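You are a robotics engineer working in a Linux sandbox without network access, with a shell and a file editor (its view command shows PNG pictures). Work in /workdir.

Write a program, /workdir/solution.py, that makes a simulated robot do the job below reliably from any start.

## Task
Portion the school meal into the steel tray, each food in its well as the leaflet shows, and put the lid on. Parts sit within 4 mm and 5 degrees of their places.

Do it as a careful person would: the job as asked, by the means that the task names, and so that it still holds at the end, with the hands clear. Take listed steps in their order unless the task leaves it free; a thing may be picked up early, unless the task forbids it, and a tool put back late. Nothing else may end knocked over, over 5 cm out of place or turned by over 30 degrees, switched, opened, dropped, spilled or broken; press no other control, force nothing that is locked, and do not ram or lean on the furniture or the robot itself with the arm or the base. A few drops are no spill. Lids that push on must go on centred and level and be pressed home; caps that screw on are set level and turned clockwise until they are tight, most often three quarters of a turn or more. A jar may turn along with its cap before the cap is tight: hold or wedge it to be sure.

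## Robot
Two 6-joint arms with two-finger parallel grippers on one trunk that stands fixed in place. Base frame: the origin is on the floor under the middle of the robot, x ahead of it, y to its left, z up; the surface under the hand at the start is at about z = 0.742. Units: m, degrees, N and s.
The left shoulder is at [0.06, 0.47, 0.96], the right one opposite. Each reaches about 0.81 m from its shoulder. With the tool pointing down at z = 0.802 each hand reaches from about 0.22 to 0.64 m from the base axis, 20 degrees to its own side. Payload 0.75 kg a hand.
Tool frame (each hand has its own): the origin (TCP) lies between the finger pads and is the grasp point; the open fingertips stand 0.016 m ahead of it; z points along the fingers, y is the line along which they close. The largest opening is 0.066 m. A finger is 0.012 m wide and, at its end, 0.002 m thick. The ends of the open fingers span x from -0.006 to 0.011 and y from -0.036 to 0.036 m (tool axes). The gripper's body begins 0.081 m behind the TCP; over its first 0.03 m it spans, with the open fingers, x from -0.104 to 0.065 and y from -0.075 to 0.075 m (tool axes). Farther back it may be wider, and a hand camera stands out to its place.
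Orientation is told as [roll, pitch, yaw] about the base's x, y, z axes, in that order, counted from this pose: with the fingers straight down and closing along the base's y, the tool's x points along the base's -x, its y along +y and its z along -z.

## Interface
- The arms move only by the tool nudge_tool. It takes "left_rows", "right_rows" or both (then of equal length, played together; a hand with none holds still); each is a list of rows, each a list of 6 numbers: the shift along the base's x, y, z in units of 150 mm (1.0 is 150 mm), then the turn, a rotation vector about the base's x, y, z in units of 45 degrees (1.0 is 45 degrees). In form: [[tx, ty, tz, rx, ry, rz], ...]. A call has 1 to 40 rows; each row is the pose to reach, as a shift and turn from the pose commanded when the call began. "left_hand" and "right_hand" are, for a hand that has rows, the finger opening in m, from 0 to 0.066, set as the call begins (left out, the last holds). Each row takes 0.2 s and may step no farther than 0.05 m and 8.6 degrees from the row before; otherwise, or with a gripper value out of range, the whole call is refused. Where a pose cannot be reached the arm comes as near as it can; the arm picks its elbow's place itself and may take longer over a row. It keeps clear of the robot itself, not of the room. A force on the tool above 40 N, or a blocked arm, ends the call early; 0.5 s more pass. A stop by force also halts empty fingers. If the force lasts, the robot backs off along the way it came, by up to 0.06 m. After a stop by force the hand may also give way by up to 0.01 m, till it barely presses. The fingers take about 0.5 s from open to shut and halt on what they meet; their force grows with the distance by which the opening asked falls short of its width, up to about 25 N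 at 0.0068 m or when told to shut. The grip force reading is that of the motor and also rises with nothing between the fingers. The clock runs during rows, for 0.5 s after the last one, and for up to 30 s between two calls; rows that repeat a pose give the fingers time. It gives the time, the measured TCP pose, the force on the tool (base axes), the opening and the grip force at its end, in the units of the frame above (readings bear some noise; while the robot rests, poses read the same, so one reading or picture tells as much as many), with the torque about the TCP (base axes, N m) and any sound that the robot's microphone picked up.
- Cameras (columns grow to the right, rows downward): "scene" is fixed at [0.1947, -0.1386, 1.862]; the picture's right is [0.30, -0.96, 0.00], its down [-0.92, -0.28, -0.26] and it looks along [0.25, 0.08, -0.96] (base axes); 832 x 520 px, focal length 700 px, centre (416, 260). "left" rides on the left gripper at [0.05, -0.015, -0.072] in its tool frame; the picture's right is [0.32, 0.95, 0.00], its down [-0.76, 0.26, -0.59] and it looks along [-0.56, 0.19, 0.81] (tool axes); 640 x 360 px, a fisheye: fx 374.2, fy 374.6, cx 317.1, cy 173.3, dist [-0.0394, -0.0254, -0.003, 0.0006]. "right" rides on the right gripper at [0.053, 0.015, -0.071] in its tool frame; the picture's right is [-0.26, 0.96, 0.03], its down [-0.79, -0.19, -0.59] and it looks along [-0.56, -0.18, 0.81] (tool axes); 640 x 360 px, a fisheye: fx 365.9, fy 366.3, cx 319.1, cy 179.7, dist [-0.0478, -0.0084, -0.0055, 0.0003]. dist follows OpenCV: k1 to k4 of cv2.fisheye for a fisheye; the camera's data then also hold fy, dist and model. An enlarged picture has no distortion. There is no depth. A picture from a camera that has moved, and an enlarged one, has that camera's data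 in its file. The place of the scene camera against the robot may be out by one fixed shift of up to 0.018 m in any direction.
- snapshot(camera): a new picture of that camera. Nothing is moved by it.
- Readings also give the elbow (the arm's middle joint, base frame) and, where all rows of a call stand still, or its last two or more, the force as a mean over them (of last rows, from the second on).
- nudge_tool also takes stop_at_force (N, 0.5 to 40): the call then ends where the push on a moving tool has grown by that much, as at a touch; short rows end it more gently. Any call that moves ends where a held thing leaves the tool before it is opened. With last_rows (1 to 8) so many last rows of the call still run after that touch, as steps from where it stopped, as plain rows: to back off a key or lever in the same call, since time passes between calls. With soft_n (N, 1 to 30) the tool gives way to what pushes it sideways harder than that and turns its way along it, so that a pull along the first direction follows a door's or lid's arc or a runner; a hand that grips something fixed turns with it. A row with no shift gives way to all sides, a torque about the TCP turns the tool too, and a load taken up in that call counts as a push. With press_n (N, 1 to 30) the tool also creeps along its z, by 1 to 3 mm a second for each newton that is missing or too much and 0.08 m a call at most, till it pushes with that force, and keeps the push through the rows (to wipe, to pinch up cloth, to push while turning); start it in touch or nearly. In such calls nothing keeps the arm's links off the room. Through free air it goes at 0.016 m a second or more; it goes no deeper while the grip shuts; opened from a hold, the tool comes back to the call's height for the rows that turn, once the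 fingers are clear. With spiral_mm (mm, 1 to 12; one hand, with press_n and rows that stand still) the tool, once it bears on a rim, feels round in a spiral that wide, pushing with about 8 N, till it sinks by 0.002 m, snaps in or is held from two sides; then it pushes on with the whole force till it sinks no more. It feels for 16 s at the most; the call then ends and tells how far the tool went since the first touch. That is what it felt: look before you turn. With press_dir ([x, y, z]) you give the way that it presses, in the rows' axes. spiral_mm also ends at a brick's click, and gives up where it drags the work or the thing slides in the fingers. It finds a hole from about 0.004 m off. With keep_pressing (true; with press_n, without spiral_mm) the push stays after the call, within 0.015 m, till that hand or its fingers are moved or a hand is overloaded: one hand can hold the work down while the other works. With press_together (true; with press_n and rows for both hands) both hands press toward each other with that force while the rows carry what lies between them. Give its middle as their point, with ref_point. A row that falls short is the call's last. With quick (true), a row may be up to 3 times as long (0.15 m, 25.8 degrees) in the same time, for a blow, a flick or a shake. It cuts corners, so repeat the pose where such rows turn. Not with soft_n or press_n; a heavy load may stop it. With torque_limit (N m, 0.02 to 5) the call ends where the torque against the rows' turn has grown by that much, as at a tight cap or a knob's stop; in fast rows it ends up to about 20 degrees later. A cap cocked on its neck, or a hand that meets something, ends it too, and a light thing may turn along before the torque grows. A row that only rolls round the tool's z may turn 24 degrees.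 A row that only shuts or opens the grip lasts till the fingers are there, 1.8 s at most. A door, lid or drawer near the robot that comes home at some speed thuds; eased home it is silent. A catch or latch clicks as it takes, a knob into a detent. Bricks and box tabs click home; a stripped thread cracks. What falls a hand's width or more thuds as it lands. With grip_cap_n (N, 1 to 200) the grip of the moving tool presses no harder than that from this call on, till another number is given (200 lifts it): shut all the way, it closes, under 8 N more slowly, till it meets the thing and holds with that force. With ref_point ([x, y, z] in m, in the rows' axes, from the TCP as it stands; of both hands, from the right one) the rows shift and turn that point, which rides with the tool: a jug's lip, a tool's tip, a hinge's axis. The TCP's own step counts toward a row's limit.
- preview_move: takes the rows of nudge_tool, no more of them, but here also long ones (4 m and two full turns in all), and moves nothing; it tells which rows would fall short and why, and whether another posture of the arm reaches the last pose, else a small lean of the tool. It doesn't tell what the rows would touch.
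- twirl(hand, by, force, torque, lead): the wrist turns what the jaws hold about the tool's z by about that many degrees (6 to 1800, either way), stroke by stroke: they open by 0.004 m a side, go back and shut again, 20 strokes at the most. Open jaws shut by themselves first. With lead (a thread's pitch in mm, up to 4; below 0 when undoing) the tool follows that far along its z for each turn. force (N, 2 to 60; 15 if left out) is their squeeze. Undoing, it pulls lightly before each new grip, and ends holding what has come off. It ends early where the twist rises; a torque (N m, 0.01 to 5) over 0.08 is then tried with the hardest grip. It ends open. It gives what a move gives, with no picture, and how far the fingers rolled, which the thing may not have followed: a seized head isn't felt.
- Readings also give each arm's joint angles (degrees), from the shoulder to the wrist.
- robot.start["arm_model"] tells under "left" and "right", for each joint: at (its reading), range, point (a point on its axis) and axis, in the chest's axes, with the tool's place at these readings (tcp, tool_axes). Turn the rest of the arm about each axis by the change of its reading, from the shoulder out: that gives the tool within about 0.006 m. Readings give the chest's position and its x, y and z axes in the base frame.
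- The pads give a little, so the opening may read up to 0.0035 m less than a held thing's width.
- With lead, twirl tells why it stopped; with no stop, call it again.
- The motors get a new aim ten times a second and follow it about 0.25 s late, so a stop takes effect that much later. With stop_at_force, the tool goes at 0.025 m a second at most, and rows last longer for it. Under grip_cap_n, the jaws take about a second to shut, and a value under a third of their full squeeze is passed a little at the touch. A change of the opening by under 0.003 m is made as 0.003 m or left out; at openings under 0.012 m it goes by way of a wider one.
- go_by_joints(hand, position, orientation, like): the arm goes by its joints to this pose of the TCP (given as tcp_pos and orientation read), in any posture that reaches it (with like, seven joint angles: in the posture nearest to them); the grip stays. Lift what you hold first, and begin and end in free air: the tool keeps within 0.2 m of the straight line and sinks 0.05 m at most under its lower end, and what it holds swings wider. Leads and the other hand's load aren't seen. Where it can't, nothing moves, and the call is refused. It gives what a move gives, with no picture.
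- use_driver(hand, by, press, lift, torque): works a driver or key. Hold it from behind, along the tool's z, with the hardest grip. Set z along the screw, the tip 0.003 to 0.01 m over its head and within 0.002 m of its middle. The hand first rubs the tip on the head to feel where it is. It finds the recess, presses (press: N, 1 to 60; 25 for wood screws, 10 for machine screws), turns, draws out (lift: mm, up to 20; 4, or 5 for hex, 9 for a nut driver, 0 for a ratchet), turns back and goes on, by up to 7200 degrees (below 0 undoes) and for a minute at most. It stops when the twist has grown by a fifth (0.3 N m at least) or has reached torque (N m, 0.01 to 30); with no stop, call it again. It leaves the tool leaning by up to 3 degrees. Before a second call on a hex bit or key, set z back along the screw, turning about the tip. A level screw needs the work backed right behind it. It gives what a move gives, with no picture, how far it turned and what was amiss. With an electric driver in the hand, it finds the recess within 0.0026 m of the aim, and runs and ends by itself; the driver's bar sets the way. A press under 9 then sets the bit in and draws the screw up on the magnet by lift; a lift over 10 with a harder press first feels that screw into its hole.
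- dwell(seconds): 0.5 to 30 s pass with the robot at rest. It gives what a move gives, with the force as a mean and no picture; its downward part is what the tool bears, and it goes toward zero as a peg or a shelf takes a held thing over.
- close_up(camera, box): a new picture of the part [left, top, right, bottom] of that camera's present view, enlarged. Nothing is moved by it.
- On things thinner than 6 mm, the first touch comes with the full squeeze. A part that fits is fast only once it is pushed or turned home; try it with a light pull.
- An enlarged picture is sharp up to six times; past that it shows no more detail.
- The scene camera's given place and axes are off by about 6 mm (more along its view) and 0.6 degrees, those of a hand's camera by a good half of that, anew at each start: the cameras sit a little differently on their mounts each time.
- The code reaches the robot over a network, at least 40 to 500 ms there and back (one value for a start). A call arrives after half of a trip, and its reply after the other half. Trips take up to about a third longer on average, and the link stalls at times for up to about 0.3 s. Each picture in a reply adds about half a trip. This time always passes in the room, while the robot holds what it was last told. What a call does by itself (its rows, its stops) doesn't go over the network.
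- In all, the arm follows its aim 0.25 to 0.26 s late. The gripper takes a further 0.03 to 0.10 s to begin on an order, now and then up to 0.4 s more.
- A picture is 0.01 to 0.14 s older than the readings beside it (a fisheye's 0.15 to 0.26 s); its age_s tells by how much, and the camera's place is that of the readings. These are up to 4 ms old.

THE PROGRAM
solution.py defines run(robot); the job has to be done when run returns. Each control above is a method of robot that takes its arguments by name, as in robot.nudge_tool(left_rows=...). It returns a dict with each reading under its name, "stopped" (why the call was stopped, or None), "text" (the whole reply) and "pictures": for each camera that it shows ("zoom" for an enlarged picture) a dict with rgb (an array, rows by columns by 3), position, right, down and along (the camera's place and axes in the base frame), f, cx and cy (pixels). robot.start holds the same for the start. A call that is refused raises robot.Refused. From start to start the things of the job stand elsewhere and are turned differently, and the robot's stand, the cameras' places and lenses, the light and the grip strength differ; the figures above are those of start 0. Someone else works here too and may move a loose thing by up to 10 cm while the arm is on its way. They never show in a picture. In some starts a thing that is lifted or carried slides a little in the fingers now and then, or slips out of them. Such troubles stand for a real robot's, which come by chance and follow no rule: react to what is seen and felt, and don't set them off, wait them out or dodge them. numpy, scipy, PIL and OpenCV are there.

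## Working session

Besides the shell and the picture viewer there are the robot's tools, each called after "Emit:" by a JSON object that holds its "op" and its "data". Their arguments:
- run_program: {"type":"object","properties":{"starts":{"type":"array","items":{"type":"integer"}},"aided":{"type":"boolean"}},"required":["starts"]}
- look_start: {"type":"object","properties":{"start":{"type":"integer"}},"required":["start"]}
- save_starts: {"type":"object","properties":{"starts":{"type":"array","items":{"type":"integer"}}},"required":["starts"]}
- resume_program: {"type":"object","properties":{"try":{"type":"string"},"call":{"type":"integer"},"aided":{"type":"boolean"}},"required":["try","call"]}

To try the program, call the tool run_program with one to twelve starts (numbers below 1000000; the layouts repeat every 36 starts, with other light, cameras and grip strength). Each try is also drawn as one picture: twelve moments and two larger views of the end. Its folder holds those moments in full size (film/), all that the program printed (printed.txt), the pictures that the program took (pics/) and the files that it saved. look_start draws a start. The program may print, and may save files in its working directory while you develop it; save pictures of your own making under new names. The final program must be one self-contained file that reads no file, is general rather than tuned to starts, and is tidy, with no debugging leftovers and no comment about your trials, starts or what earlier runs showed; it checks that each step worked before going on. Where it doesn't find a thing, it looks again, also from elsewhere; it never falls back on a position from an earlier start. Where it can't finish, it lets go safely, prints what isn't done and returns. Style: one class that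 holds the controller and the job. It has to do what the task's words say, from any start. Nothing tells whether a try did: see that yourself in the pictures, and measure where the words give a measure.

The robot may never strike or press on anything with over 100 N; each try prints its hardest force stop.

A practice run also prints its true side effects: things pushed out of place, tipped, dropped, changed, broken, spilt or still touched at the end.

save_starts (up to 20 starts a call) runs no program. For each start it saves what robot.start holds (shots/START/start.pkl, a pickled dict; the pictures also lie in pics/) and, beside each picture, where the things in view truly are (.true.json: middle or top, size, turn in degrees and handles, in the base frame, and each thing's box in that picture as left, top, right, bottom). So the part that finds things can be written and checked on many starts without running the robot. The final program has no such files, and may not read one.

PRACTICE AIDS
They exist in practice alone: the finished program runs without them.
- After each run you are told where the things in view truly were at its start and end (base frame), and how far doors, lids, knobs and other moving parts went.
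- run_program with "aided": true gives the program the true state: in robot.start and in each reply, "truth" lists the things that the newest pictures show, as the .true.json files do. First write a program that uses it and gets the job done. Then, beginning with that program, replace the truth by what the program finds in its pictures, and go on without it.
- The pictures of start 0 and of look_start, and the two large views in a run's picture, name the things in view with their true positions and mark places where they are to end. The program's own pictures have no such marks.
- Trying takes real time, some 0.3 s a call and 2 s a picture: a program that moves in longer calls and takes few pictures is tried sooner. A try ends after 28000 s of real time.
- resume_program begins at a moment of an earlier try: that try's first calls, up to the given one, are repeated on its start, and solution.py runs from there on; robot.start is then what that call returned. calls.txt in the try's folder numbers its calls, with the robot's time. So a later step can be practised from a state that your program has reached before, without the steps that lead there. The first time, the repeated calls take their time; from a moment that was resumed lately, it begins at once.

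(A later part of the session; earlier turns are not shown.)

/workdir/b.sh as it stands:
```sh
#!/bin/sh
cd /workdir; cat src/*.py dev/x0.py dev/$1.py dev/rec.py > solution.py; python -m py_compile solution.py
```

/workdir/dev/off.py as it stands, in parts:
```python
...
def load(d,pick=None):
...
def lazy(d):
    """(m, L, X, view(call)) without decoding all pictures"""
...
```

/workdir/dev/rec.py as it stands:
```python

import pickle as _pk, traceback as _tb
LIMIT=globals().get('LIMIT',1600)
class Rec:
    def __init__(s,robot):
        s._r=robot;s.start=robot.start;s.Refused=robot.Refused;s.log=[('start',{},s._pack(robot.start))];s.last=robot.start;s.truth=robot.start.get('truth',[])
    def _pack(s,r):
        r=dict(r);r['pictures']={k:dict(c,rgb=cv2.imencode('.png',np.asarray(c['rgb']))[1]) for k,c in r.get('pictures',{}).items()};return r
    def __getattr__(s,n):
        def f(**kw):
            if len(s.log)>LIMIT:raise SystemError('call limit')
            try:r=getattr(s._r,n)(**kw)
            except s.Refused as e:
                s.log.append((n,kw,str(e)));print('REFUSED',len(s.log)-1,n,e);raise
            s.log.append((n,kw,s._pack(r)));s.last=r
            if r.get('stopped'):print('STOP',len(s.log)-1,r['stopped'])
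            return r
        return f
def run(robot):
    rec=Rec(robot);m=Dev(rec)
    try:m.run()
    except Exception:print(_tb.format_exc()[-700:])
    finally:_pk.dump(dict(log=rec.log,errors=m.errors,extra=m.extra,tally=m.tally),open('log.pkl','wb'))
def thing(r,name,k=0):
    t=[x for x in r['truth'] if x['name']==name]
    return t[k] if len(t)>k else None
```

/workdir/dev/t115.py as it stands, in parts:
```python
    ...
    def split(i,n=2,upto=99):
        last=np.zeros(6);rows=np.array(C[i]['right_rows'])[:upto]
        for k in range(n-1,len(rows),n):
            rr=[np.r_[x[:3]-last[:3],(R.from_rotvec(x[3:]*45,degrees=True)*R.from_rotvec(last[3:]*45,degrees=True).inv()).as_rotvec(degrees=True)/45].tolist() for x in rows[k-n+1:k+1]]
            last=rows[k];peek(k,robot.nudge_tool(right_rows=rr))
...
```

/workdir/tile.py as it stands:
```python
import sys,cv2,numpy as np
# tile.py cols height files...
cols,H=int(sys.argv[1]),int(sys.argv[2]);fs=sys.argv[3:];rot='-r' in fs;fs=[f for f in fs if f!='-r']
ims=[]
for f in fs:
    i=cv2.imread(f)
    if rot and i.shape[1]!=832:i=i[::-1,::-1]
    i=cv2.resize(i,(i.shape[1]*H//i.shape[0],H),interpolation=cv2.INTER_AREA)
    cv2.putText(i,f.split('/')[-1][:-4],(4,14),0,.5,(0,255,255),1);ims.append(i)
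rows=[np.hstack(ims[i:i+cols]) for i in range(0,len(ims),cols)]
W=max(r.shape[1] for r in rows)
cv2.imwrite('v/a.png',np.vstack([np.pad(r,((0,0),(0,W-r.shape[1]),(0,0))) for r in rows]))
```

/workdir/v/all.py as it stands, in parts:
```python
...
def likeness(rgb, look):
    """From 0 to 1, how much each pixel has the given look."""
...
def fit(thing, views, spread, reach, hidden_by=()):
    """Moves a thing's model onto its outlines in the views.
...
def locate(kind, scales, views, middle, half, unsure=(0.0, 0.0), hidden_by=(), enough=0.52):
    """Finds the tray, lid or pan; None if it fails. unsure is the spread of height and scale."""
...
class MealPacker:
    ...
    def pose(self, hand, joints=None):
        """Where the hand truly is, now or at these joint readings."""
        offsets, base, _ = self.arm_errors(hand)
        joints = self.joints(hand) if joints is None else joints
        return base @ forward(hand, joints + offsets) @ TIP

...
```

Emit:
{"op": "run_program", "data": {"starts": [937,938,947,951,955,965]}}

```text
start 937: the program ran to its end; ended at 1680 s after 640 calls; force stops 0; side effects: none; picture: runs/081_start937/film.png
truly, at the start (base frame, m): school meal tray middle [0.461, -0.2, 0.758], turned -74.0 degrees; rice round middle [0.333, 0.206, 0.758], turned 37.0 degrees; rice round middle [0.337, 0.151, 0.758], turned 144.0 degrees; rice round middle [0.339, 0.068, 0.758], turned -163.0 degrees; tempeh block middle [0.433, 0.223, 0.749], turned -17.0 degrees; tempeh block middle [0.438, 0.142, 0.749], turned 66.0 degrees; fried drumstick middle [0.515, 0.162, 0.755], turned 34.0 degrees; corn cob piece middle [0.413, 0.034, 0.758], turned 170.0 degrees; watermelon piece middle [0.511, 0.074, 0.752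], turned -78.0 degrees; school meal tray lid middle [0.539, -0.507, 0.79], turned 156.0 degrees; serving pan middle [0.429, 0.133, 0.748], turned -88.0 degrees; lid stand middle [0.545, -0.496, 0.762], turned -61.0 degrees; serving glove box middle [0.733, 0.309, 0.765], turned -104.0 degrees
truly, at the end (base frame, m): school meal tray middle [0.463, -0.193, 0.758], turned -76.0 degrees; rice round middle [0.477, -0.232, 0.758], turned 40.0 degrees; rice round middle [0.566, -0.21, 0.758], turned 86.0 degrees; rice round middle [0.522, -0.222, 0.758], turned 47.0 degrees; tempeh block middle [0.452, -0.146, 0.748], turned -166.0 degrees; tempeh block middle [0.45, -0.145, 0.764], turned -168.0 degrees; fried drumstick middle [0.535, -0.127, 0.754], turned 15.0 degrees; corn cob piece middle [0.369, -0.165, 0.757], turned 82.0 degrees; watermelon piece middle [0.395, -0.252, 0.751], turned -76.0 degrees; school meal tray lid middle [0.461, -0.194, 0.782], turned 104.0 degrees
The meal is packed.

start 938: the program ran to its end; ended at 2336 s after 926 calls; force stops 0; side effects: none; picture: runs/081_start938/film.png
truly, at the start (base frame, m): school meal tray middle [0.593, -0.12, 0.768], turned -64.0 degrees; rice round middle [0.362, 0.231, 0.769], turned -65.0 degrees; rice round middle [0.351, 0.123, 0.769], turned -179.0 degrees; rice round middle [0.377, 0.051, 0.769], turned -37.0 degrees; tempeh block middle [0.437, 0.239, 0.759], turned -47.0 degrees; tempeh block middle [0.449, 0.168, 0.759], turned 152.0 degrees; fried drumstick middle [0.589, 0.154, 0.765], turned 119.0 degrees; corn cob piece middle [0.492, 0.113, 0.768], turned 27.0 degrees; watermelon piece middle [0.527, 0.262, 0.762], turned 177.0 degrees; school meal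 tray lid middle [0.741, -0.439, 0.799], turned -24.0 degrees; serving pan middle [0.468, 0.173, 0.758], turned -73.0 degrees
truly, at the end (base frame, m): school meal tray middle [0.516, -0.168, 0.768], turned 20.0 degrees; rice round middle [0.554, -0.148, 0.767], turned -32.0 degrees; rice round middle [0.523, -0.065, 0.767], turned -151.0 degrees; rice round middle [0.538, -0.106, 0.767], turned -67.0 degrees; tempeh block middle [0.472, -0.183, 0.773], turned 109.0 degrees; tempeh block middle [0.471, -0.184, 0.758], turned 108.0 degrees; fried drumstick middle [0.444, -0.105, 0.764], turned 112.0 degrees; corn cob piece middle [0.501, -0.26, 0.767], turned 17.0 degrees; watermelon piece middle [0.582, -0.228, 0.761], turned 21.0 degrees; school meal tray lid middle [0.517, -0.168, 0.791], turned 20.0 degrees
Trouble: the lid was not found
Trouble: the lid was not found
Trouble: the lid was not found
Trouble: the lid was not found
Trouble: the lid was not found
Trouble: the lid was not found
The meal is packed.

start 947: the program ran to its end; ended at 2301 s after 776 calls; force stops 0; side effects: none; picture: runs/081_start947/film.png
truly, at the start (base frame, m): school meal tray middle [0.421, -0.13, 0.768], turned 14.0 degrees; rice round middle [0.301, 0.311, 0.768], turned -155.0 degrees; rice round middle [0.356, 0.151, 0.768], turned -146.0 degrees; rice round middle [0.425, 0.17, 0.768], turned -136.0 degrees; tempeh block middle [0.39, 0.338, 0.758], turned -178.0 degrees; tempeh block middle [0.409, 0.262, 0.758], turned 22.0 degrees; fried drumstick middle [0.52, 0.304, 0.764], turned -179.0 degrees; corn cob piece middle [0.328, 0.237, 0.767], turned -167.0 degrees; watermelon piece middle [0.515, 0.211, 0.761], turned 21.0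 degrees; school meal tray lid middle [0.534, -0.438, 0.8], turned 179.0 degrees; serving pan middle [0.424, 0.239, 0.757], turned -79.0 degrees
truly, at the end (base frame, m): school meal tray middle [0.404, -0.128, 0.768], turned 13.0 degrees; rice round middle [0.445, -0.115, 0.767], turned 20.0 degrees; rice round middle [0.433, -0.069, 0.767], turned -17.0 degrees; rice round middle [0.423, -0.024, 0.767], turned -171.0 degrees; tempeh block middle [0.355, -0.139, 0.773], turned -78.0 degrees; tempeh block middle [0.355, -0.14, 0.757], turned -79.0 degrees; fried drumstick middle [0.337, -0.053, 0.763], turned 102.0 degrees; corn cob piece middle [0.377, -0.224, 0.766], turned 150.0 degrees; watermelon piece middle [0.463, -0.198, 0.76], turned 15.0 degrees; school meal tray lid middle [0.404, -0.128, 0.792], turned -167.0 degrees
Trouble: the tray is no longer where it was
The meal is packed.

start 951: the program ran to its end; ended at 2101 s after 747 calls; force stops 0; side effects: none; picture: runs/081_start951/film.png
truly, at the start (base frame, m): school meal tray middle [0.578, -0.147, 0.768], turned 148.0 degrees; rice round middle [0.528, 0.197, 0.768], turned -156.0 degrees; rice round middle [0.393, 0.185, 0.768], turned -161.0 degrees; rice round middle [0.373, 0.26, 0.768], turned -40.0 degrees; tempeh block middle [0.452, 0.311, 0.757], turned 152.0 degrees; tempeh block middle [0.468, 0.248, 0.757], turned 20.0 degrees; fried drumstick middle [0.588, 0.243, 0.764], turned 21.0 degrees; corn cob piece middle [0.447, 0.121, 0.767], turned 22.0 degrees; watermelon piece middle [0.532, 0.321, 0.761], turned 1.0 degrees; school meal tray lid middle [0.571, -0.427, 0.802], turned -62.0 degrees; serving pan middle [0.488, 0.245, 0.755],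 turned -52.0 degrees
truly, at the end (base frame, m): school meal tray middle [0.488, -0.146, 0.768], turned 134.0 degrees; rice round middle [0.42, -0.15, 0.767], turned 158.0 degrees; rice round middle [0.454, -0.117, 0.767], turned 156.0 degrees; rice round middle [0.386, -0.185, 0.767], turned 106.0 degrees; tempeh block middle [0.524, -0.183, 0.757], turned -136.0 degrees; tempeh block middle [0.526, -0.181, 0.774], turned 43.0 degrees; fried drumstick middle [0.458, -0.244, 0.764], turned -135.0 degrees; corn cob piece middle [0.587, -0.12, 0.766], turned 23.0 degrees; watermelon piece middle [0.519, -0.055, 0.76], turned 133.0 degrees; school meal tray lid middle [0.487, -0.146, 0.793], turned -46.0 degrees
The meal is packed.

start 955: the program ran to its end; ended at 1947 s after 692 calls; force stops 0; side effects: none; picture: runs/081_start955/film.png
truly, at the start (base frame, m): school meal tray middle [0.541, -0.209, 0.769], turned -47.0 degrees; rice round middle [0.328, 0.229, 0.769], turned -174.0 degrees; rice round middle [0.336, 0.134, 0.769], turned -119.0 degrees; rice round middle [0.375, 0.032, 0.769], turned -111.0 degrees; tempeh block middle [0.428, 0.264, 0.759], turned -126.0 degrees; tempeh block middle [0.448, 0.179, 0.759], turned 22.0 degrees; fried drumstick middle [0.511, 0.24, 0.766], turned 80.0 degrees; corn cob piece middle [0.452, 0.099, 0.768], turned 92.0 degrees; watermelon piece middle [0.554, 0.165, 0.762], turned -43.0 degrees; school meal tray lid middle [0.53, -0.501, 0.801], turned 96.0 degrees; serving pan middle [0.452, 0.163, 0.758], turned -72.0 degrees; serving glove box middle [0.777, 0.328, 0.777], turned -60.0 degrees
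truly, at the end (base frame, m): school meal tray middle [0.535, -0.206, 0.769], turned -46.0 degrees; rice round middle [0.568, -0.233, 0.768], turned -11.0 degrees; rice round middle [0.635, -0.17, 0.768], turned -143.0 degrees; rice round middle [0.601, -0.202, 0.768], turned -98.0 degrees; tempeh block middle [0.502, -0.17, 0.775], turned -137.0 degrees; tempeh block middle [0.502, -0.17, 0.758], turned 41.0 degrees; fried drumstick middle [0.566, -0.112, 0.765], turned 44.0 degrees; corn cob piece middle [0.44, -0.228, 0.767], turned 33.0 degrees; watermelon piece middle [0.505, -0.291, 0.762], turned -47.0 degrees; school meal tray lid middle [0.537, -0.206, 0.793], turned 134.0 degrees
The meal is packed.

start 965: the program ran to its end; ended at 2662 s after 1041 calls; force stops 0; side effects: none; picture: runs/081_start965/film.png
truly, at the start (base frame, m): school meal tray middle [0.575, -0.215, 0.767], turned 80.0 degrees; rice round middle [0.418, 0.26, 0.767], turned -102.0 degrees; rice round middle [0.431, 0.192, 0.767], turned -155.0 degrees; rice round middle [0.454, 0.08, 0.767], turned -135.0 degrees; tempeh block middle [0.505, 0.284, 0.757], turned -8.0 degrees; tempeh block middle [0.526, 0.179, 0.757], turned 41.0 degrees; fried drumstick middle [0.622, 0.274, 0.763], turned 118.0 degrees; corn cob piece middle [0.527, 0.103, 0.766], turned -179.0 degrees; watermelon piece middle [0.628, 0.135, 0.76], turned 104.0 degrees; school meal tray lid middle [0.609, -0.426, 0.799], turned -102.0 degrees; serving pan middle [0.531, 0.185, 0.756], turned -82.0 degrees
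truly, at the end (base frame, m): school meal tray middle [0.476, -0.188, 0.767], turned 92.0 degrees; rice round middle [0.47, -0.146, 0.766], turned 167.0 degrees; rice round middle [0.378, -0.15, 0.766], turned 123.0 degrees; rice round middle [0.427, -0.148, 0.766], turned -100.0 degrees; tempeh block middle [0.478, -0.237, 0.772], turned -178.0 degrees; tempeh block middle [0.479, -0.238, 0.756], turned 0.0 degrees; fried drumstick middle [0.391, -0.24, 0.763], turned -178.0 degrees; corn cob piece middle [0.563, -0.235, 0.765], turned -94.0 degrees; watermelon piece middle [0.554, -0.145, 0.759], turned 93.0 degrees; school meal tray lid middle [0.475, -0.189, 0.791], turned -88.0 degrees
The meal is packed.
```

```bash
cd /workdir/dev && cat >> ends.txt <<'E'
937 463 -193 -76; r 477 -232; r 566 -210; r 522 -222; t 452 -146 -166; t 450 -145 -168; d 535 -127 15; c 369 -165; m 395 -252 -76; l 461 -194 104
938 516 -168 20; r 554 -148; r 523 -65; r 538 -106; t 472 -183 109; t 471 -184 108; d 444 -105 112; c 501 -260; m 582 -228 21; l 517 -168 20
947 404 -128 13; r 445 -115; r 433 -69; r 423 -24; t 355 -139 -78; t 355 -140 -79; d 337 -53 102; c 377 -224; m 463 -198 15; l 404 -128 -167
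951 488 -146 134; r 420 -150; r 454 -117; r 386 -185; t 524 -183 -136; t 526 -181 43; d 458 -244 -135; c 587 -120; m 519 -55 133; l 487 -146 -46
955 535 -206 -46; r 568 -233; r 635 -170; r 601 -202; t 502 -170 -137; t 502 -170 41; d 566 -112 44; c 440 -228; m 505 -291 -47; l 537 -206 134
965 476 -188 92; r 470 -146; r 378 -150; r 427 -148; t 478 -237 -178; t 479 -238 0; d 391 -240 -178; c 563 -235; m 554 -145 93; l 475 -189 -88
E
python score.py - < ends.txt | tail -11 | head -6; cd ..; sed -n '1,/def effort/p' src/e_job.py | head -125; cat dev/peek.py
```

```text
937 sc0.982 r0.6 r0.7 r0.9 t0.4/0 t1.8/2 d1.2/1 c1.4 m0.9/0 l2.2/0 l[-2.2 -0.5]
938 sc0.961 r2.3 r1.0 r1.6 t1.2/1 t0.2/2 d0.8/2 c2.3 m1.9/1 l1.0/0 r[ 1.4 -1.8] c[ 1.2 -1.9]
947 sc0.996 r1.3 r0.9 r0.9 t0.9/1 t1.6/2 d0.7/1 c2.4 m1.0/2 l0.0/0 c[-2.  -1.3]
951 sc1.039 r1.9 r0.6 r2.0 t0.7/0 t3.5/1 d1.7/1 c1.2 m1.7/1 l1.0/0 t[-3.5  0.2]
955 sc0.989 r0.6 r1.6 r1.3 t0.8/1 t0.8/3 d2.1/0 c1.8 m1.2/1 l2.0/0
965 sc0.986 r0.4 r0.5 r3.3 t0.8/0 t2.2/2 d1.1/0 c1.5 m0.9/1 l1.4/0 r[-3.3  0.1]

    # ------------------------------------------------------------------------- keeping track

    def chart(self, *left_out):
        """Maps all things but these."""
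        things = [self.pan, self.tray] + sorted(self.foods + [self.lid], key=lambda t: t.pose[2, 3])
        chart = relief(self.ground.min(), [thing for thing in things if thing not in left_out])
        self.charts = [grown(np.maximum(chart, self.ground), margin) for margin in MARGINS]
        self.skyline = np.maximum(grown(chart, 18), grown(self.ground, -8))

    def find_vessels(self, views, table=None):
        """Finds lid, tray and pan anywhere on a table of that height, if known, and maps it."""
        (x, y, z), half = WORK_AREA
        middle, unsure = np.array([x, y, table or z]), 0 if table else 0.01
        lid = locate('lid', [1], views, middle + [0, 0, LID_FOOT], half, (unsure + 0.002, 0.03))
        pan = locate('pan', [0.95, 1.04], views, middle, half, (unsure, 0.04))
        tray = lid and locate('tray', [lid.scale], views, middle, half, (unsure, 0.02), [lid])
        if not (tray and pan):
            raise RuntimeError('tray, lid and pan were not all found')
        self.lid, self.pan, self.tray = lid, pan, tray
        self.table_top, self.ground = map_table(views, tray.pose[2, 3], [tray, pan, lid])
        self.chart()
        self.say('vessels', *[x for t in (tray, pan, lid) for x in (t.pose[2, 3], t.scale)]) #DEV

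    def relocate(self, vessel, pose):
        """Notes a vessel's new pose; the food in it has gone along."""
        spin = yaw_of(inv(vessel.pose) @ pose)
        pose = pose @ turn('z', wrap(spin, PERIOD[vessel.kind]) - spin)
        for food in self.foods:
            if vessel is not self.lid and lies_in(food, vessel):
                food.pose = pose @ inv(vessel.pose) @ food.pose
        vessel.pose = pose
        self.chart()

    def ease(self):
        """A factor by which tests ease with each mishap, lest a poor view should halt the job."""
        return 1 + len(self.mishaps) / 4

    def confirm(self, vessel, views=None, hidden_by=(), slack=0.0):
        """Makes sure that a vessel has not been moved; gives its pose as the pictures show it."""
        views = views or [self.look('scene', middle_of(vessel), 0.21)]
        seen = fit(vessel, views, (0.004, 0.004, 0.002, 0, 0, 1.5, 0), 0.008,
                   [*hidden_by, self.lid] if vessel is self.tray else hidden_by)
        self.note(vessel, seen, views) #DEV
        moved = norm((body(seen) - body(vessel))[:, :2], axis=1).mean()
        allowed = (slack + {'tray': 0.005, 'lid': 0.006, 'pan': 0.014}[vessel.kind]) * self.ease()
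        if seen.seen > 0.15 and (seen.match < 0.3 + 0.2 / self.ease() or moved > allowed):
            raise RuntimeError(f'the {vessel.kind} is no longer where it was')
        return seen.pose

    def refind(self, hand, vessel):
        """Measures a vessel afresh, near its last place or else anywhere; gives the pictures."""
        cover = [self.lid] if vessel is self.tray else []
        unsure = (0.003 if vessel is self.lid else 0, 0)
        for _ in range(3):
            views = self.inspect(hand, middle_of(vessel), 0.23)
            foot = vessel.pose[:3, 3]
            enough = 0.33 if vessel is self.lid and lies_in(vessel, self.tray) else 0.52
            kind, scales = vessel.kind, [vessel.scale]
            found = (locate(kind, scales, views, foot, (0.3, 0.3), unsure, cover, enough)
                     or locate(kind, scales, views + self.scene_pictures(),
                               (*WORK_AREA[0][:2], foot[2]), WORK_AREA[1], unsure, cover))
            if found:
                self.note(vessel, found, None) #DEV
                self.relocate(vessel, found.pose)
                if norm(found.pose[:3, 3] - foot) < 0.04:
                    return views
        raise RuntimeError(f'the {vessel.kind} was not found')

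    def measure(self, food, views, reach=0.006, spread=(0.003, 0.003, 0.0007, 0, 0, 4, 0)):
        """A food as these pictures show it, near its last known pose."""
        def in_front(other, eye):
            nearer = norm(middle_of(other) - eye) < norm(middle_of(food) - eye)
            return nearer and distance(other, food) > 0.03
        views = [without(view, [f for f in self.foods if in_front(f, view.pose[:3, 3])])
                 for view in views]
        turns = PERIOD[food.kind] > 15 or fallen(food)
        seen = fit(food, views, np.multiply(spread, [1, 1, 1, 1, 1, turns, 1]), reach)
        self.note(food, seen, views) #DEV
        return seen

    def recognised(self, food):
        faint = food.kind == 'rice' and lies_in(food, self.tray)
        return food.match > (FAINT if faint else RECOGNISED)

    def check_served(self, hand, foods):
        """Measures the tray and these foods in it, and forgets those that aren't there.

        What doesn't lie as expected is looked at from a second side as well."""
        doubtful, posture = [(food, []) for food in foods if not self.covered(food)], None
        while doubtful:
            first = posture is None
            view = self.overlook(hand, middle_of(self.tray), 0.2, 0.33, posture)
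            posture, tray = view.joints, self.confirm(self.tray, [view], slack=0.003)
            if first:
                self.relocate(self.tray, shift(z=self.tray.pose[2, 3] - tray[2, 3]) @ tray)
            pending, doubtful = doubtful, []
            for food, views in pending:
                views.append(self.look(hand, middle_of(food), 0.08))
                views[-1].pose = self.tray.pose @ inv(tray) @ views[-1].pose
                seen = self.measure(food, views, spread=(0.003, 0.003, 0, 0, 0, 4, 0))
                there = self.recognised(seen) and seen.seen > 0.5 and off_colour(seen, views) < 42
                if first and not (there and misfit(seen, food.pose) < 0.55):
                    doubtful.append((food, views))
                elif there:
                    food.pose = seen.pose
                else:
                    self.foods.remove(food)

    def covered(self, food):
        return any(distance(other, food) < 0.05 and body(other)[:, 2].min() > middle_of(food)[2]
                   for other in self.foods)

    def missing(self):
        kinds = Counter(kind for kind, *_ in MENU) - Counter(food.kind for food in self.foods)
        return list(kinds.elements())

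    def find_in_pan(self):
        """Finds the pan and its food afresh. If someone has moved the pan, its home moves along."""
        self.foods = [food for food in self.foods if not lies_in(food, self.pan)]
        before, views = self.pan.pose, self.refind('left', self.pan)
        if norm((self.pan.pose - before)[:3, 3]) > 0.03:
            self.pan_home = self.pan.pose @ inv(before) @ self.pan_home
        found = find_foods(self.missing(), self.tray.scale, views,
                           self.pan.pose[:3, 3] + [0, 0, PAN_FLOOR], (0.19, 0.19))
def run(robot):
    for t in robot.snapshot(camera='scene')['truth']:
        if 'lid' in t['name']:print(t['name'],t['tilt'],t['foot_top_z'])
```

```bash
cd /workdir && grep -n "def locate" -A42 src/b_things.py | cut -d- -f2- && grep -n "def has_sticker" -A10 src/b_things.py | cut -d- -f2- && python - <<'E'
import json,glob,re
F=sorted(glob.glob('runs/081_start938/pics/*_zoom.json'),key=lambda f:int(re.findall(r'(\d+)_zoom',f)[0]))
p0=json.load(open(F[0]))['position'];print(p0)
run=[];out=[]
for f in F:
    n=int(re.findall(r'(\d+)_zoom',f)[0]);sc=json.load(open(f))['position']==p0
    if sc and (not run or n==run[-1]+1):run.append(n)
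    else:
        if len(run)>=4:out.append(run[0])
        run=[n] if sc else []
print(out)
E
```

```text
314:def locate(kind, scales, views, middle, half, unsure=(0.0, 0.0), hidden_by=(), enough=0.52):
    """Finds the tray, lid or pan; None if it fails. unsure is the spread of height and scale."""
    found = []
    for scale in scales:
        for thing in sightings(kind, scale, views, middle, half, 3):
            chosen = steep_views(views, thing)
            for reach in (0.022, 0.008):
                thing = fit(thing, chosen, (0.01, 0.01, unsure[0], 0, 0, 3, unsure[1]), reach,
                            hidden_by)
            genuine = kind != 'lid' or has_sticker(thing, chosen)
            found.append((genuine * thing.match * min(thing.seen / 1.2, 1), thing))
    worth, best = max(found, key=lambda option: option[0])
    return best if worth > enough else None


def tint_angle(rgb, kind):
    """The angle between the tint of these colours and that of a kind of food."""
    seen, wanted = (np.log((colour + 1.0) / (colour[..., 1:2] + 1)) + [0, 0.25, 0]
                    for colour in (np.minimum(rgb, GLARE), np.array(COLOUR[kind])))
    return np.degrees(np.arccos(seen @ wanted / (norm(seen, axis=-1) * norm(wanted) + 1e-6)))


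def off_colour(food, views):
    """How far the tint that is seen at a food's place is from the one that it should have."""
    points = middle_of(food) + np.dstack(grid(*[np.linspace(-0.009, 0.009, 4)] * 3))
    seen = [colours_at(view, project(view, points))[sample(view.mask, project(view, points)) > 0]
            for view in views]
    return tint_angle(np.median(np.vstack(seen + [[0, 9, 0]]), 0), food.kind)


def patches(kind, views, middle, half, heights=(0,)):
    """Points round a middle at which the views show a patch of a food's colour, clearest first."""
    points, scores = [], []
    for height in heights:
        plan = plan_view(views, np.add(middle, [0, 0, height]), half, 0.003)
        alike = sum(trust * np.exp(-(tint_angle(rgb, kind) / 22) ** 2)
                    * np.minimum(rgb[..., 0] / COLOUR[kind][0], 1) for rgb, trust in plan.layers)
        alike /= sum(trust for _, trust in plan.layers) + 0.01
        spot, surround = (ndimage.gaussian_filter(alike, width) for width in (3.5, 10))
        scores.append(spot - 0.6 * surround)
        points.append(plan.points)
    scores = np.array(scores)
    peaks = (scores == ndimage.maximum_filter(scores, 13)) & (scores > 0.05)
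307:def has_sticker(lid, views):
    """Whether any view shows the orange sticker, which tells the lid from the tray."""
    points = carry(lid.pose, np.r_[disc(6, 15.5), disc(13, 15.5)])[None]
    return any(np.median(likeness(colours_at(view, project(view, points)), 'orange')) > 0.7
               for view in views)


def locate(kind, scales, views, middle, half, unsure=(0.0, 0.0), hidden_by=(), enough=0.52):
    """Finds the tray, lid or pan; None if it fails. unsure is the spread of height and scale."""
    found = []
    for scale in scales:
[0.4872, -0.4784, 1.8544]
[6, 84, 98, 112, 126, 140, 153, 167, 180, 193, 206, 219, 232, 245, 258, 271, 284, 297, 310, 322, 335]
```

```bash
cd /workdir; ls runs/081_start938/pics/*_zoom.png | sed 's/.*\///; s/_.*//' | sort -n | awk '$1>60&&$1<100' | tr '\n' ' '; python tile.py 3 330 $(ls runs/081_start938/pics/0{7,8}?_zoom.png | awk -F/ '{split($4,a,"_"); if(a[1]+0<84)print}' | tail -3)
```

```text
061 067 070 074 078 080 084 085 086 087 088 092 094 098 099 
```

View /workdir/v/a.png

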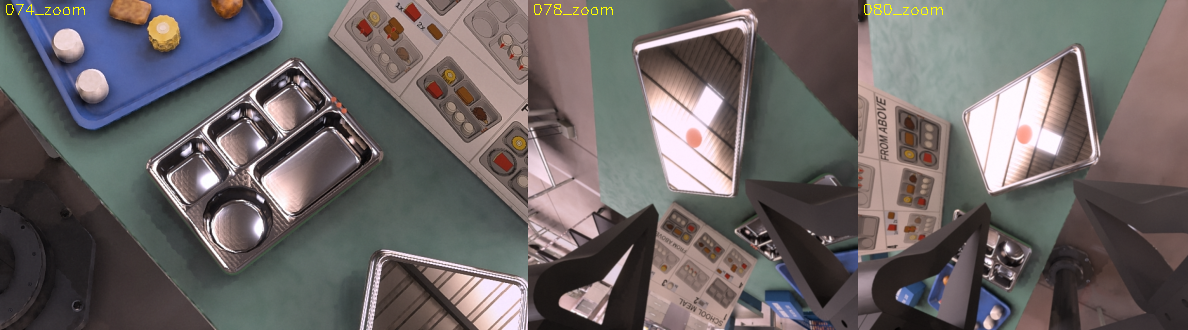

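```bash
cd /workdir && grep -n "def likeness" -A14 src/*.py | cut -d- -f3- ; grep -n "def steep_views" -A8 src/*.py | cut -d- -f3-; grep -n "'orange'" src/*.py | cut -c1-160; cd dev; cat > t118.py <<'E'
from off import *
from PIL import Image
for n,xy in ((78,(693-528,137)),(80,(1024-858,134)),(84,None)):
    im=np.array(Image.open('runs/081_start938/pics/%03d_zoom.png'%n).convert('RGB')).astype(float)
    if xy:x,y=(np.array(xy)*im.shape[0]/330).astype(int)
    else:
        s=cv2.GaussianBlur(im[...,0]-im[...,2],(0,0),5);h,w=s.shape;s[:h//3]=s[-h//3:]=0;s[:,:w//3]=s[:,-w//3:]=0;y,x=np.unravel_index(s.argmax(),s.shape)
    c=im[y-3:y+4,x-3:x+4].mean((0,1));print(n,c,likeness(c[None],'orange'))
E
python t118.py
```

```text
src/b_things.py:129:def likeness(rgb, look):
    """From 0 to 1, how much each pixel has the given look."""
    red, green, blue = np.moveaxis(np.log(rgb + 8), -1, 0)
    score = {'dark': lambda: (4.5 - green) / 10, 'bright': lambda: (green - 4.6) / 10,
             'table': lambda: np.minimum(green - red - 0.13, green - blue + 0.1),
             'steel': lambda: red - green + 0.14,
             'blue': lambda: np.minimum(blue - green - 0.14, blue - red - 0.35),
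             'warm': lambda: 0.5 * (red - blue + 0.25),
             'orange': lambda: red - np.maximum(green, blue) - 0.13}[look]()
    return np.clip(0.5 + 5 * score, 0, 1)


def plan_view(views, middle, half, cell):
    """The views' colours on a level plane round a point, and how far each is to be trusted."""
    x, y = np.meshgrid(*[np.arange(-round(h / cell), round(h / cell) + 1) * cell for h in half],
src/b_things.py:284:def steep_views(views, thing, most=8):
    """The views that show most of a thing from above."""
    def worth(view):
        return sample(view.mask, project(view, body(thing)[None])).mean() * steepness(view, thing)
    return [view for view in sorted(views, key=worth, reverse=True)[:most] if worth(view) > 0.1]


def sightings(kind, scale, views, middle, half, count):
    """The likeliest places of a thing on a level area, each with a few of its likeliest yaws."""
src/b_things.py:48:            'dark': (-0.1, -0.1, -0.1), 'bright': (0.25, 0.25, 0.25), 'orange': (1, -0.5, -0.5)}
src/b_things.py:52:    + [(disc(3.8, 46.5, 137.6, y), 'orange') for y in (-11.6, 0, 11.6)],
src/b_things.py:54:                   ring(141.7, 103.2, 14, 15)], 'steel'), (disc(19.5, 15.5), 'orange')],
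src/b_things.py:137:             'orange': lambda: red - np.maximum(green, blue) - 0.13}[look]()
src/b_things.py:171:        stamp *= {'dark': 4, 'orange': 0.3}.get(look, 1) / np.maximum(stamp, 0).sum()
src/b_things.py:310:    return any(np.median(likeness(colours_at(view, project(view, points)), 'orange')) > 0.7
78 [236.41 149.47 132.73] [1.]
80 [252.82 162.43 145.49] [1.]
84 [218.73 117.35  87.02] [1.]
```

```bash
cd /workdir; ./b.sh x5 && sed -i "s/LIMIT=globals().get('LIMIT',1600)/LIMIT=104/" solution.py && grep -c "LIMIT=104" solution.py
```

```text
1
```

Emit:
{"op": "run_program", "data": {"starts": [938], "aided": true}}

```text
start 938: the program ran to its end; ended at 380 s after 104 calls; force stops 0; side effects: the hand isn't clear of wj rice2; picture: runs/082_start938/film.png
truly, at the start (base frame, m): school meal tray middle [0.593, -0.12, 0.768], turned -64.0 degrees; rice round middle [0.362, 0.231, 0.769], turned -65.0 degrees; rice round middle [0.351, 0.123, 0.769], turned -179.0 degrees; rice round middle [0.377, 0.051, 0.769], turned -37.0 degrees; tempeh block middle [0.437, 0.239, 0.759], turned -47.0 degrees; tempeh block middle [0.449, 0.168, 0.759], turned 152.0 degrees; fried drumstick middle [0.589, 0.154, 0.765], turned 119.0 degrees; corn cob piece middle [0.492, 0.113, 0.768], turned 27.0 degrees; watermelon piece middle [0.527, 0.262, 0.762], turned 177.0 degrees; school meal tray lid middle [0.741, -0.439, 0.799], turned -24.0 degrees; serving pan middle [0.468, 0.173, 0.758], turned -73.0 degrees
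truly, at the end (base frame, m): school meal tray middle [0.522, -0.189, 0.768], turned 22.0 degrees; rice round middle [0.362, 0.231, 0.769], turned -65.0 degrees; rice round middle [0.351, 0.123, 0.769], turned -179.0 degrees; rice round middle [0.377, 0.051, 0.769], turned -37.0 degrees; tempeh block middle [0.437, 0.239, 0.759], turned -47.0 degrees; tempeh block middle [0.449, 0.168, 0.759], turned 152.0 degrees; fried drumstick middle [0.589, 0.154, 0.765], turned 119.0 degrees; corn cob piece middle [0.492, 0.113, 0.768], turned 27.0 degrees; watermelon piece middle [0.527, 0.262, 0.762], turned 177.0 degrees; school meal tray lid middle [0.741, -0.439, 0.799], turned -24.0 degrees; serving pan middle [0.468, 0.173, 0.758], turned -73.0 degrees
=-lower) @ grip)
    ~~~~~~~~~~~^^^^^^^^^^^^^^^^^^^^^^^^^^^^^^
  File "solution.py", line 926, in settle
    self.glide(hand, aim, **options)
    ~~~~~~~~~~^^^^^^^^^^^^^^^^^^^^^^
  File "solution.py", line 918, in glide
    self.send(hand, forward(hand, aims + self.bias[hand]), hold=hold, **options)
    ~~~~~~~~~^^^^^^^^^^^^^^^^^^^^^^^^^^^^^^^^^^^^^^^^^^^^^^^^^^^^^^^^^^^^^^^^^^^
  File "solution.py", line 880, in send
    self.reading = self.robot.nudge_tool(**options)
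                   ~~~~~~~~~~~~~~~~~~~~~^^^^^^^^^^^
  File "solution.py", line 2118, in f
    if len(s.log)>LIMIT:raise SystemError('call limit')
                        ^^^^^^^^^^^^^^^^^^^^^^^^^^^^^^^
SystemError: call limit
```

```bash
cd /workdir && ./f.sh; ./s.sh 082_start938 0 75 | cut -c1-120 | head -8; grep -n "def fit" -A75 src/b_things.py | cut -d- -f2- | sed -n '1,80p' | awk '/^def /&&NR>1{exit}1'
```

```text
50 vessels 0.7466 0.9587 0.7488 1.0614 0.7941 0.9495
58 vessels 0.7465 0.9588 0.7465 1.0654 0.7942 0.9496
58 tray 0.7465 0.9588 0.6502 0.9614
66 lid m0.54 s3.00 [-2 0.6 3.7 0 0 -0.1] err [-7.7 -4.3 -6.2 0 0 -0.1]
66 survey
74 tray m0.79 s3.00 [-0.2 0.6 0] err [0 0 0 0 0 -0.5]
238:def fit(thing, views, spread, reach, hidden_by=()):
    """Moves a thing's model onto its outlines in the views.

    spread tells how unsure x, y, z, the three turns and the scale are, and reach how far off the
    outlines may be. The result's match is the share of the outline in view that lies on an edge,
    and its seen how many whole outlines' worth were in view."""
    spread, state, views = np.array(spread), np.zeros(7), [without(v, hidden_by) for v in views]
    for stage, span in enumerate(np.maximum(reach * np.array([1, 0.6, 0.35, 0.2, 0.1]), 0.0025)):
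        offsets = np.linspace(-1.3, 1.3, 53) * span
        now = adjusted(thing, state * spread)
        profiles = [edge_profiles(view, now, spread, offsets) for view in views]
        if sum(len(profile[0]) for profile in profiles) < 8:
            return thing_at(thing.kind, thing.pose, thing.scale)
        edges, slopes, pixel_size, seen = map(np.concatenate, zip(*profiles))
        strength, rows = np.tanh(np.maximum(edges, 0) / 0.2), np.arange(len(edges))
        if stage == 0:
            steps = np.zeros((15 * 15 * 9, 7))
            steps[:, [0, 1, 5]] = np.transpose(grid(*[np.linspace(-1, 1, n) for n in (15, 15, 9)]))
            steps *= np.minimum(span / (np.abs(slopes).max(0) + 1e-9), 2.5)
            nearby, pitch = ndimage.maximum_filter1d(strength, 5), offsets[1] - offsets[0]
            taps = (np.clip(part @ slopes.T / pitch + 26.5, 0, 52) for part in in_parts(steps, 200))
            worth = np.hstack([nearby[rows, tap.astype(int)].mean(1) for tap in taps])
            state += steps[np.argmax(worth - 0.003 * np.sum(steps ** 2, 1))]
            continue
        peaks = strength * (edges == ndimage.maximum_filter1d(edges, 7))
        best = np.argmax(peaks * np.exp(-2 * (offsets / span) ** 2), 1)
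        found, noise = offsets[best], np.hypot(span / 6, 0.6 * pixel_size)
        step = np.zeros(7)
        for slack in (3, 2, 1.5, 1, 1):
            miss = (found - slopes @ step) / noise / slack
            weighted = slopes.T * peaks[rows, best] / noise ** 2 / (1 + miss ** 2 / 2) ** 2 / 4
            step = np.linalg.solve(weighted @ slopes + np.eye(7), weighted @ found - state)
        state += step
    result = adjusted(thing, state * spread)
    close = np.abs(found - slopes @ step) < np.hypot(0.0012, pixel_size)
    result.match, result.seen = np.mean(close & (peaks[rows, best] > 0.25)), seen.sum()
    result.miss = found - slopes @ step #DEV
    return result
```

```bash
cd /workdir; python - <<'E'
import glob,re,numpy as np
M={}
S=[]
for f in sorted(glob.glob('runs/04[2-5]*/say.txt')+glob.glob('runs/05[0-2]*/say.txt')+glob.glob('runs/0[78]*/say.txt')):
    on=False;m={}
    for l in open(f):
        p=l.split()
        if len(p)<3:continue
        if p[1]=='vessels':v=float(p[7])
        if p[1]=='tray' and p[2][0]=='0':S.append((v-float(p[5]),float(p[3])-float(p[5])))
        if p[1]=='shut' and len(p)>8 and float(p[2])<.015:on=True
        if p[1] in('lid','tray','pan') and p[2][0]=='m' and float(p[3][1:])>2.05:m.setdefault(p[1]+'on'*on,[]).append(float(p[2][1:]))
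    for k,x in m.items():M.setdefault(k,[]).append(min(x))
for k,x in M.items():print(k,len(x),np.sort(x)[:10],np.median(x))
S=np.array(S);print(np.median(S,0),np.percentile(S,[5,95],axis=0))
E
cd dev; cat > t118.py <<'E'
from off import *
m,L,X,view=lazy('runs/082_start938')
V=[view(i) for i in m.pics if 58<i<=66];g=[b for c,a,b in X if b.kind=='lid'][0]
for sc in (.9496,.9588,.963,.97):
    t=locate('lid',[sc],V,g.pose[:3,3],(.3,.3),(.003,0),[],0);print(sc,t.match,t.pose[:3,3]*1e3,[round(fit(t,[v],(.003,.003,0,0,0,1,0),.004).match,2) for v in V])
E
python t118.py
```

```text
[-0.0021 -0.0018] [[-0.00589 -0.00446]
 [ 0.00086  0.00158]]
0.9496 0.5970772442588727 [ 747.38 -433.63  800.56] [np.float64(0.56), np.float64(0.57), np.float64(0.73)]
0.9588 0.6722338204592901 [ 748.92 -433.59  797.28] [np.float64(0.55), np.float64(0.57), np.float64(0.89)]
0.963 0.6889352818371608 [ 749.36 -433.75  795.52] [np.float64(0.56), np.float64(0.59), np.float64(0.87)]
0.97 0.6784968684759917 [ 750.14 -433.83  792.53] [np.float64(0.55), np.float64(0.57), np.float64(0.88)]
```

```bash
cd /workdir && cmp solution.py v/final_c13b.py && echo same && wc -l solution.py && cat f.sh && grep -n "def refind" -A48 src/e_job.py && grep -n "def ease" -A8 src/e_job.py && grep -n "def set_up" -A60 src/h_run.py
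```

```text
same
2037 solution.py
#!/bin/sh
cd /workdir; (cat src/*.py | grep -v '#DEV'; printf '\n\ndef run(robot):\n    MealPacker(robot).run()\n') > ${1:-solution.py}; python -m py_compile ${1:-solution.py}
51:    def refind(self, hand, vessel):
52-        """Measures a vessel afresh, near its last place or else anywhere; gives the pictures."""
53-        cover = [self.lid] if vessel is self.tray else []
54-        unsure = (0.003 if vessel is self.lid else 0, 0)
55-        for _ in range(3):
56-            views = self.inspect(hand, middle_of(vessel), 0.23)
57-            foot = vessel.pose[:3, 3]
58-            enough = 0.33 if vessel is self.lid and lies_in(vessel, self.tray) else 0.52
59-            kind, scales = vessel.kind, [vessel.scale]
60-            found = (locate(kind, scales, views, foot, (0.3, 0.3), unsure, cover, enough)
61-                     or locate(kind, scales, views + self.scene_pictures(),
62-                               (*WORK_AREA[0][:2], foot[2]), WORK_AREA[1], unsure, cover))
63-            if found:
64-                self.note(vessel, found, None) #DEV
65-                self.relocate(vessel, found.pose)
66-                if norm(found.pose[:3, 3] - foot) < 0.04:
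67-                    return views
68-        raise RuntimeError(f'the {vessel.kind} was not found')
69-
70-    def measure(self, food, views, reach=0.006, spread=(0.003, 0.003, 0.0007, 0, 0, 4, 0)):
71-        """A food as these pictures show it, near its last known pose."""
72-        def in_front(other, eye):
73-            nearer = norm(middle_of(other) - eye) < norm(middle_of(food) - eye)
74-            return nearer and distance(other, food) > 0.03
75-        views = [without(view, [f for f in self.foods if in_front(f, view.pose[:3, 3])])
76-                 for view in views]
77-        turns = PERIOD[food.kind] > 15 or fallen(food)
78-        seen = fit(food, views, np.multiply(spread, [1, 1, 1, 1, 1, turns, 1]), reach)
79-        self.note(food, seen, views) #DEV
80-        return seen
81-
82-    def recognised(self, food):
83-        faint = food.kind == 'rice' and lies_in(food, self.tray)
84-        return food.match > (FAINT if faint else RECOGNISED)
85-
86-    def check_served(self, hand, foods):
87-        """Measures the tray and these foods in it, and forgets those that aren't there.
88-
89-        What doesn't lie as expected is looked at from a second side as well."""
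90-        doubtful, posture = [(food, []) for food in foods if not self.covered(food)], None
91-        while doubtful:
92-            first = posture is None
93-            view = self.overlook(hand, middle_of(self.tray), 0.2, 0.33, posture)
94-            posture, tray = view.joints, self.confirm(self.tray, [view], slack=0.003)
95-            if first:
96-                self.relocate(self.tray, shift(z=self.tray.pose[2, 3] - tray[2, 3]) @ tray)
97-            pending, doubtful = doubtful, []
98-            for food, views in pending:
99-                views.append(self.look(hand, middle_of(food), 0.08))
35:    def ease(self):
36-        """A factor by which tests ease with each mishap, lest a poor view should halt the job."""
37-        return 1 + len(self.mishaps) / 4
38-
39-    def confirm(self, vessel, views=None, hidden_by=(), slack=0.0):
40-        """Makes sure that a vessel has not been moved; gives its pose as the pictures show it."""
41-        views = views or [self.look('scene', middle_of(vessel), 0.21)]
42-        seen = fit(vessel, views, (0.004, 0.004, 0.002, 0, 0, 1.5, 0), 0.008,
43-                   [*hidden_by, self.lid] if vessel is self.tray else hidden_by)
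4:    def set_up(self):
5-        views = self.calibrate()
6-        self.find_vessels(views)
7-        near = [view for view in views + self.inspect('right', middle_of(self.tray), 0.23)
8-                if view.camera != 'scene']
9-        spread = (0.004, 0.004, 0.006, 0, 0, 1, 0.02)
10-        tray = fit(self.tray, steep_views(near, self.tray), spread, 0.006, [self.lid])
11-        self.find_vessels(views, tray.pose[2, 3])
12-        self.say('tray', tray.pose[2, 3], tray.scale, tray.match, self.true(tray)['size'][1] / 0.285 if self.true(tray) else 0) #DEV
13-        self.tray = tray
14-        self.pan_home = self.pan.pose
15-
16-    def served(self, course, limit=1.0):
17-        """Whether a course lies in its place; covered food need only meet the task's own limit."""
18-        place = self.place_of(course)
19-        return any(misfit(food, place) < (1 if self.covered(food) else limit)
20-                   for food in self.foods if food.kind == MENU[course][0])
21-
22-    def serve(self, course):
23-        """Brings one food to its place, and sets it again while it lies there too inexactly.
24-
25-        Tells whether it already lay right."""
26-        kind, allowance = MENU[course][0], np.zeros(2)
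27-        limits = [0.6, 0.44, 0.48, 0.56, 0.7, 0.9]  # of the misfit: as found, after each setting
28-        for moves in range(14):
29-            if self.served(course, limits[0]):
30-                return moves == 0
31-            if len(limits) == 1:
32-                break
33-            place = self.place_of(course)
34-            taken = [self.place_of(other) for other in range(len(MENU)) if other != course]
35-            wanted = [food for food in self.foods if food.kind == kind
36-                      and all(misfit(food, pose) > 1.4 for pose in taken)]
37-            wanted = [food for food in wanted if norm((food.pose - place)[:3, 3]) < 0.04] or wanted
38-            way = self.find_way(wanted, course)
39-            if way:
40-                way.goal = shift(*allowance + ASIDE.get(kind, 0) * place[:2, 1]) @ way.goal
41-                again = lies_in(way.food, self.tray)
42-                self.transfer(way)
43-                if lies_in(self.foods[-1], self.tray):
44-                    limits.pop(0)
45-                    miss = (self.place_of(course) - self.foods[-1].pose)[:2, 3]
46-                    allowance = np.clip(allowance + 0.4 * again * miss, -0.0012, 0.0012)
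47-        raise RuntimeError(f'the {kind} does not lie in its place')
48-
49-    def find_way(self, wanted, course):
50-        """The next transfer toward serving one of these foods; None if a vessel was moved."""
51-        def best_move():
52-            return cheapest([self.plan_move(food, self.place_of(course)) for food in wanted])
53-        way = best_move()
54-        if way.cost > 2 * AWKWARD and fallen(wanted[0]):
55-            way = cheapest([way, self.plan_turning(wanted[0], self.place_of(course))])
56-            if np.isfinite(way.cost):
57-                return way
58-        if way.cost > AWKWARD:
59-            paths = self.slide_paths(self.pan, PAN_TURNS)
60-            if self.improve(self.pan, paths, self.fetching_costs(paths[:, -1], wanted),
61-                            lambda: best_move().cost, 12):
62-                return self.find_in_pan()
63-            way = cheapest([way, self.plan_room(wanted, self.place_of(course))])
64-        if way.cost > 2 * AWKWARD:
```

```bash
cd /workdir && ls -d tries/080* tries/081* 2>/dev/null || ls; for d in $(ls -d */080_start900 */080_start905 */080_start920 2>/dev/null); do echo $d; tail -2 $d/calls.txt | cut -c1-160; done; cat > solution.py <<'E'
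def run(robot):
    seen = {}
    for camera in ('scene', 'left', 'right'):
        for thing in robot.snapshot(camera=camera).get('truth', []):
            seen[str({k: v for k, v in thing.items() if k not in ('box', 'boxes', 'handles')})] = 1
    for line in seen:
        print(line[:230])
E
```

```text
__pycache__
b.sh
dev
f.sh
mosaic.py
pics
q.sh
runs
s.sh
shots
solution.py
src
start0
tile.py
v
runs/080_start900
840 2245.4 s nudge_tool
841 2246.2 s go_by_joints
runs/080_start905
612 1608.1 s nudge_tool
613 1609.0 s go_by_joints
runs/080_start920
605 1716.7 s nudge_tool
606 1717.8 s go_by_joints
```

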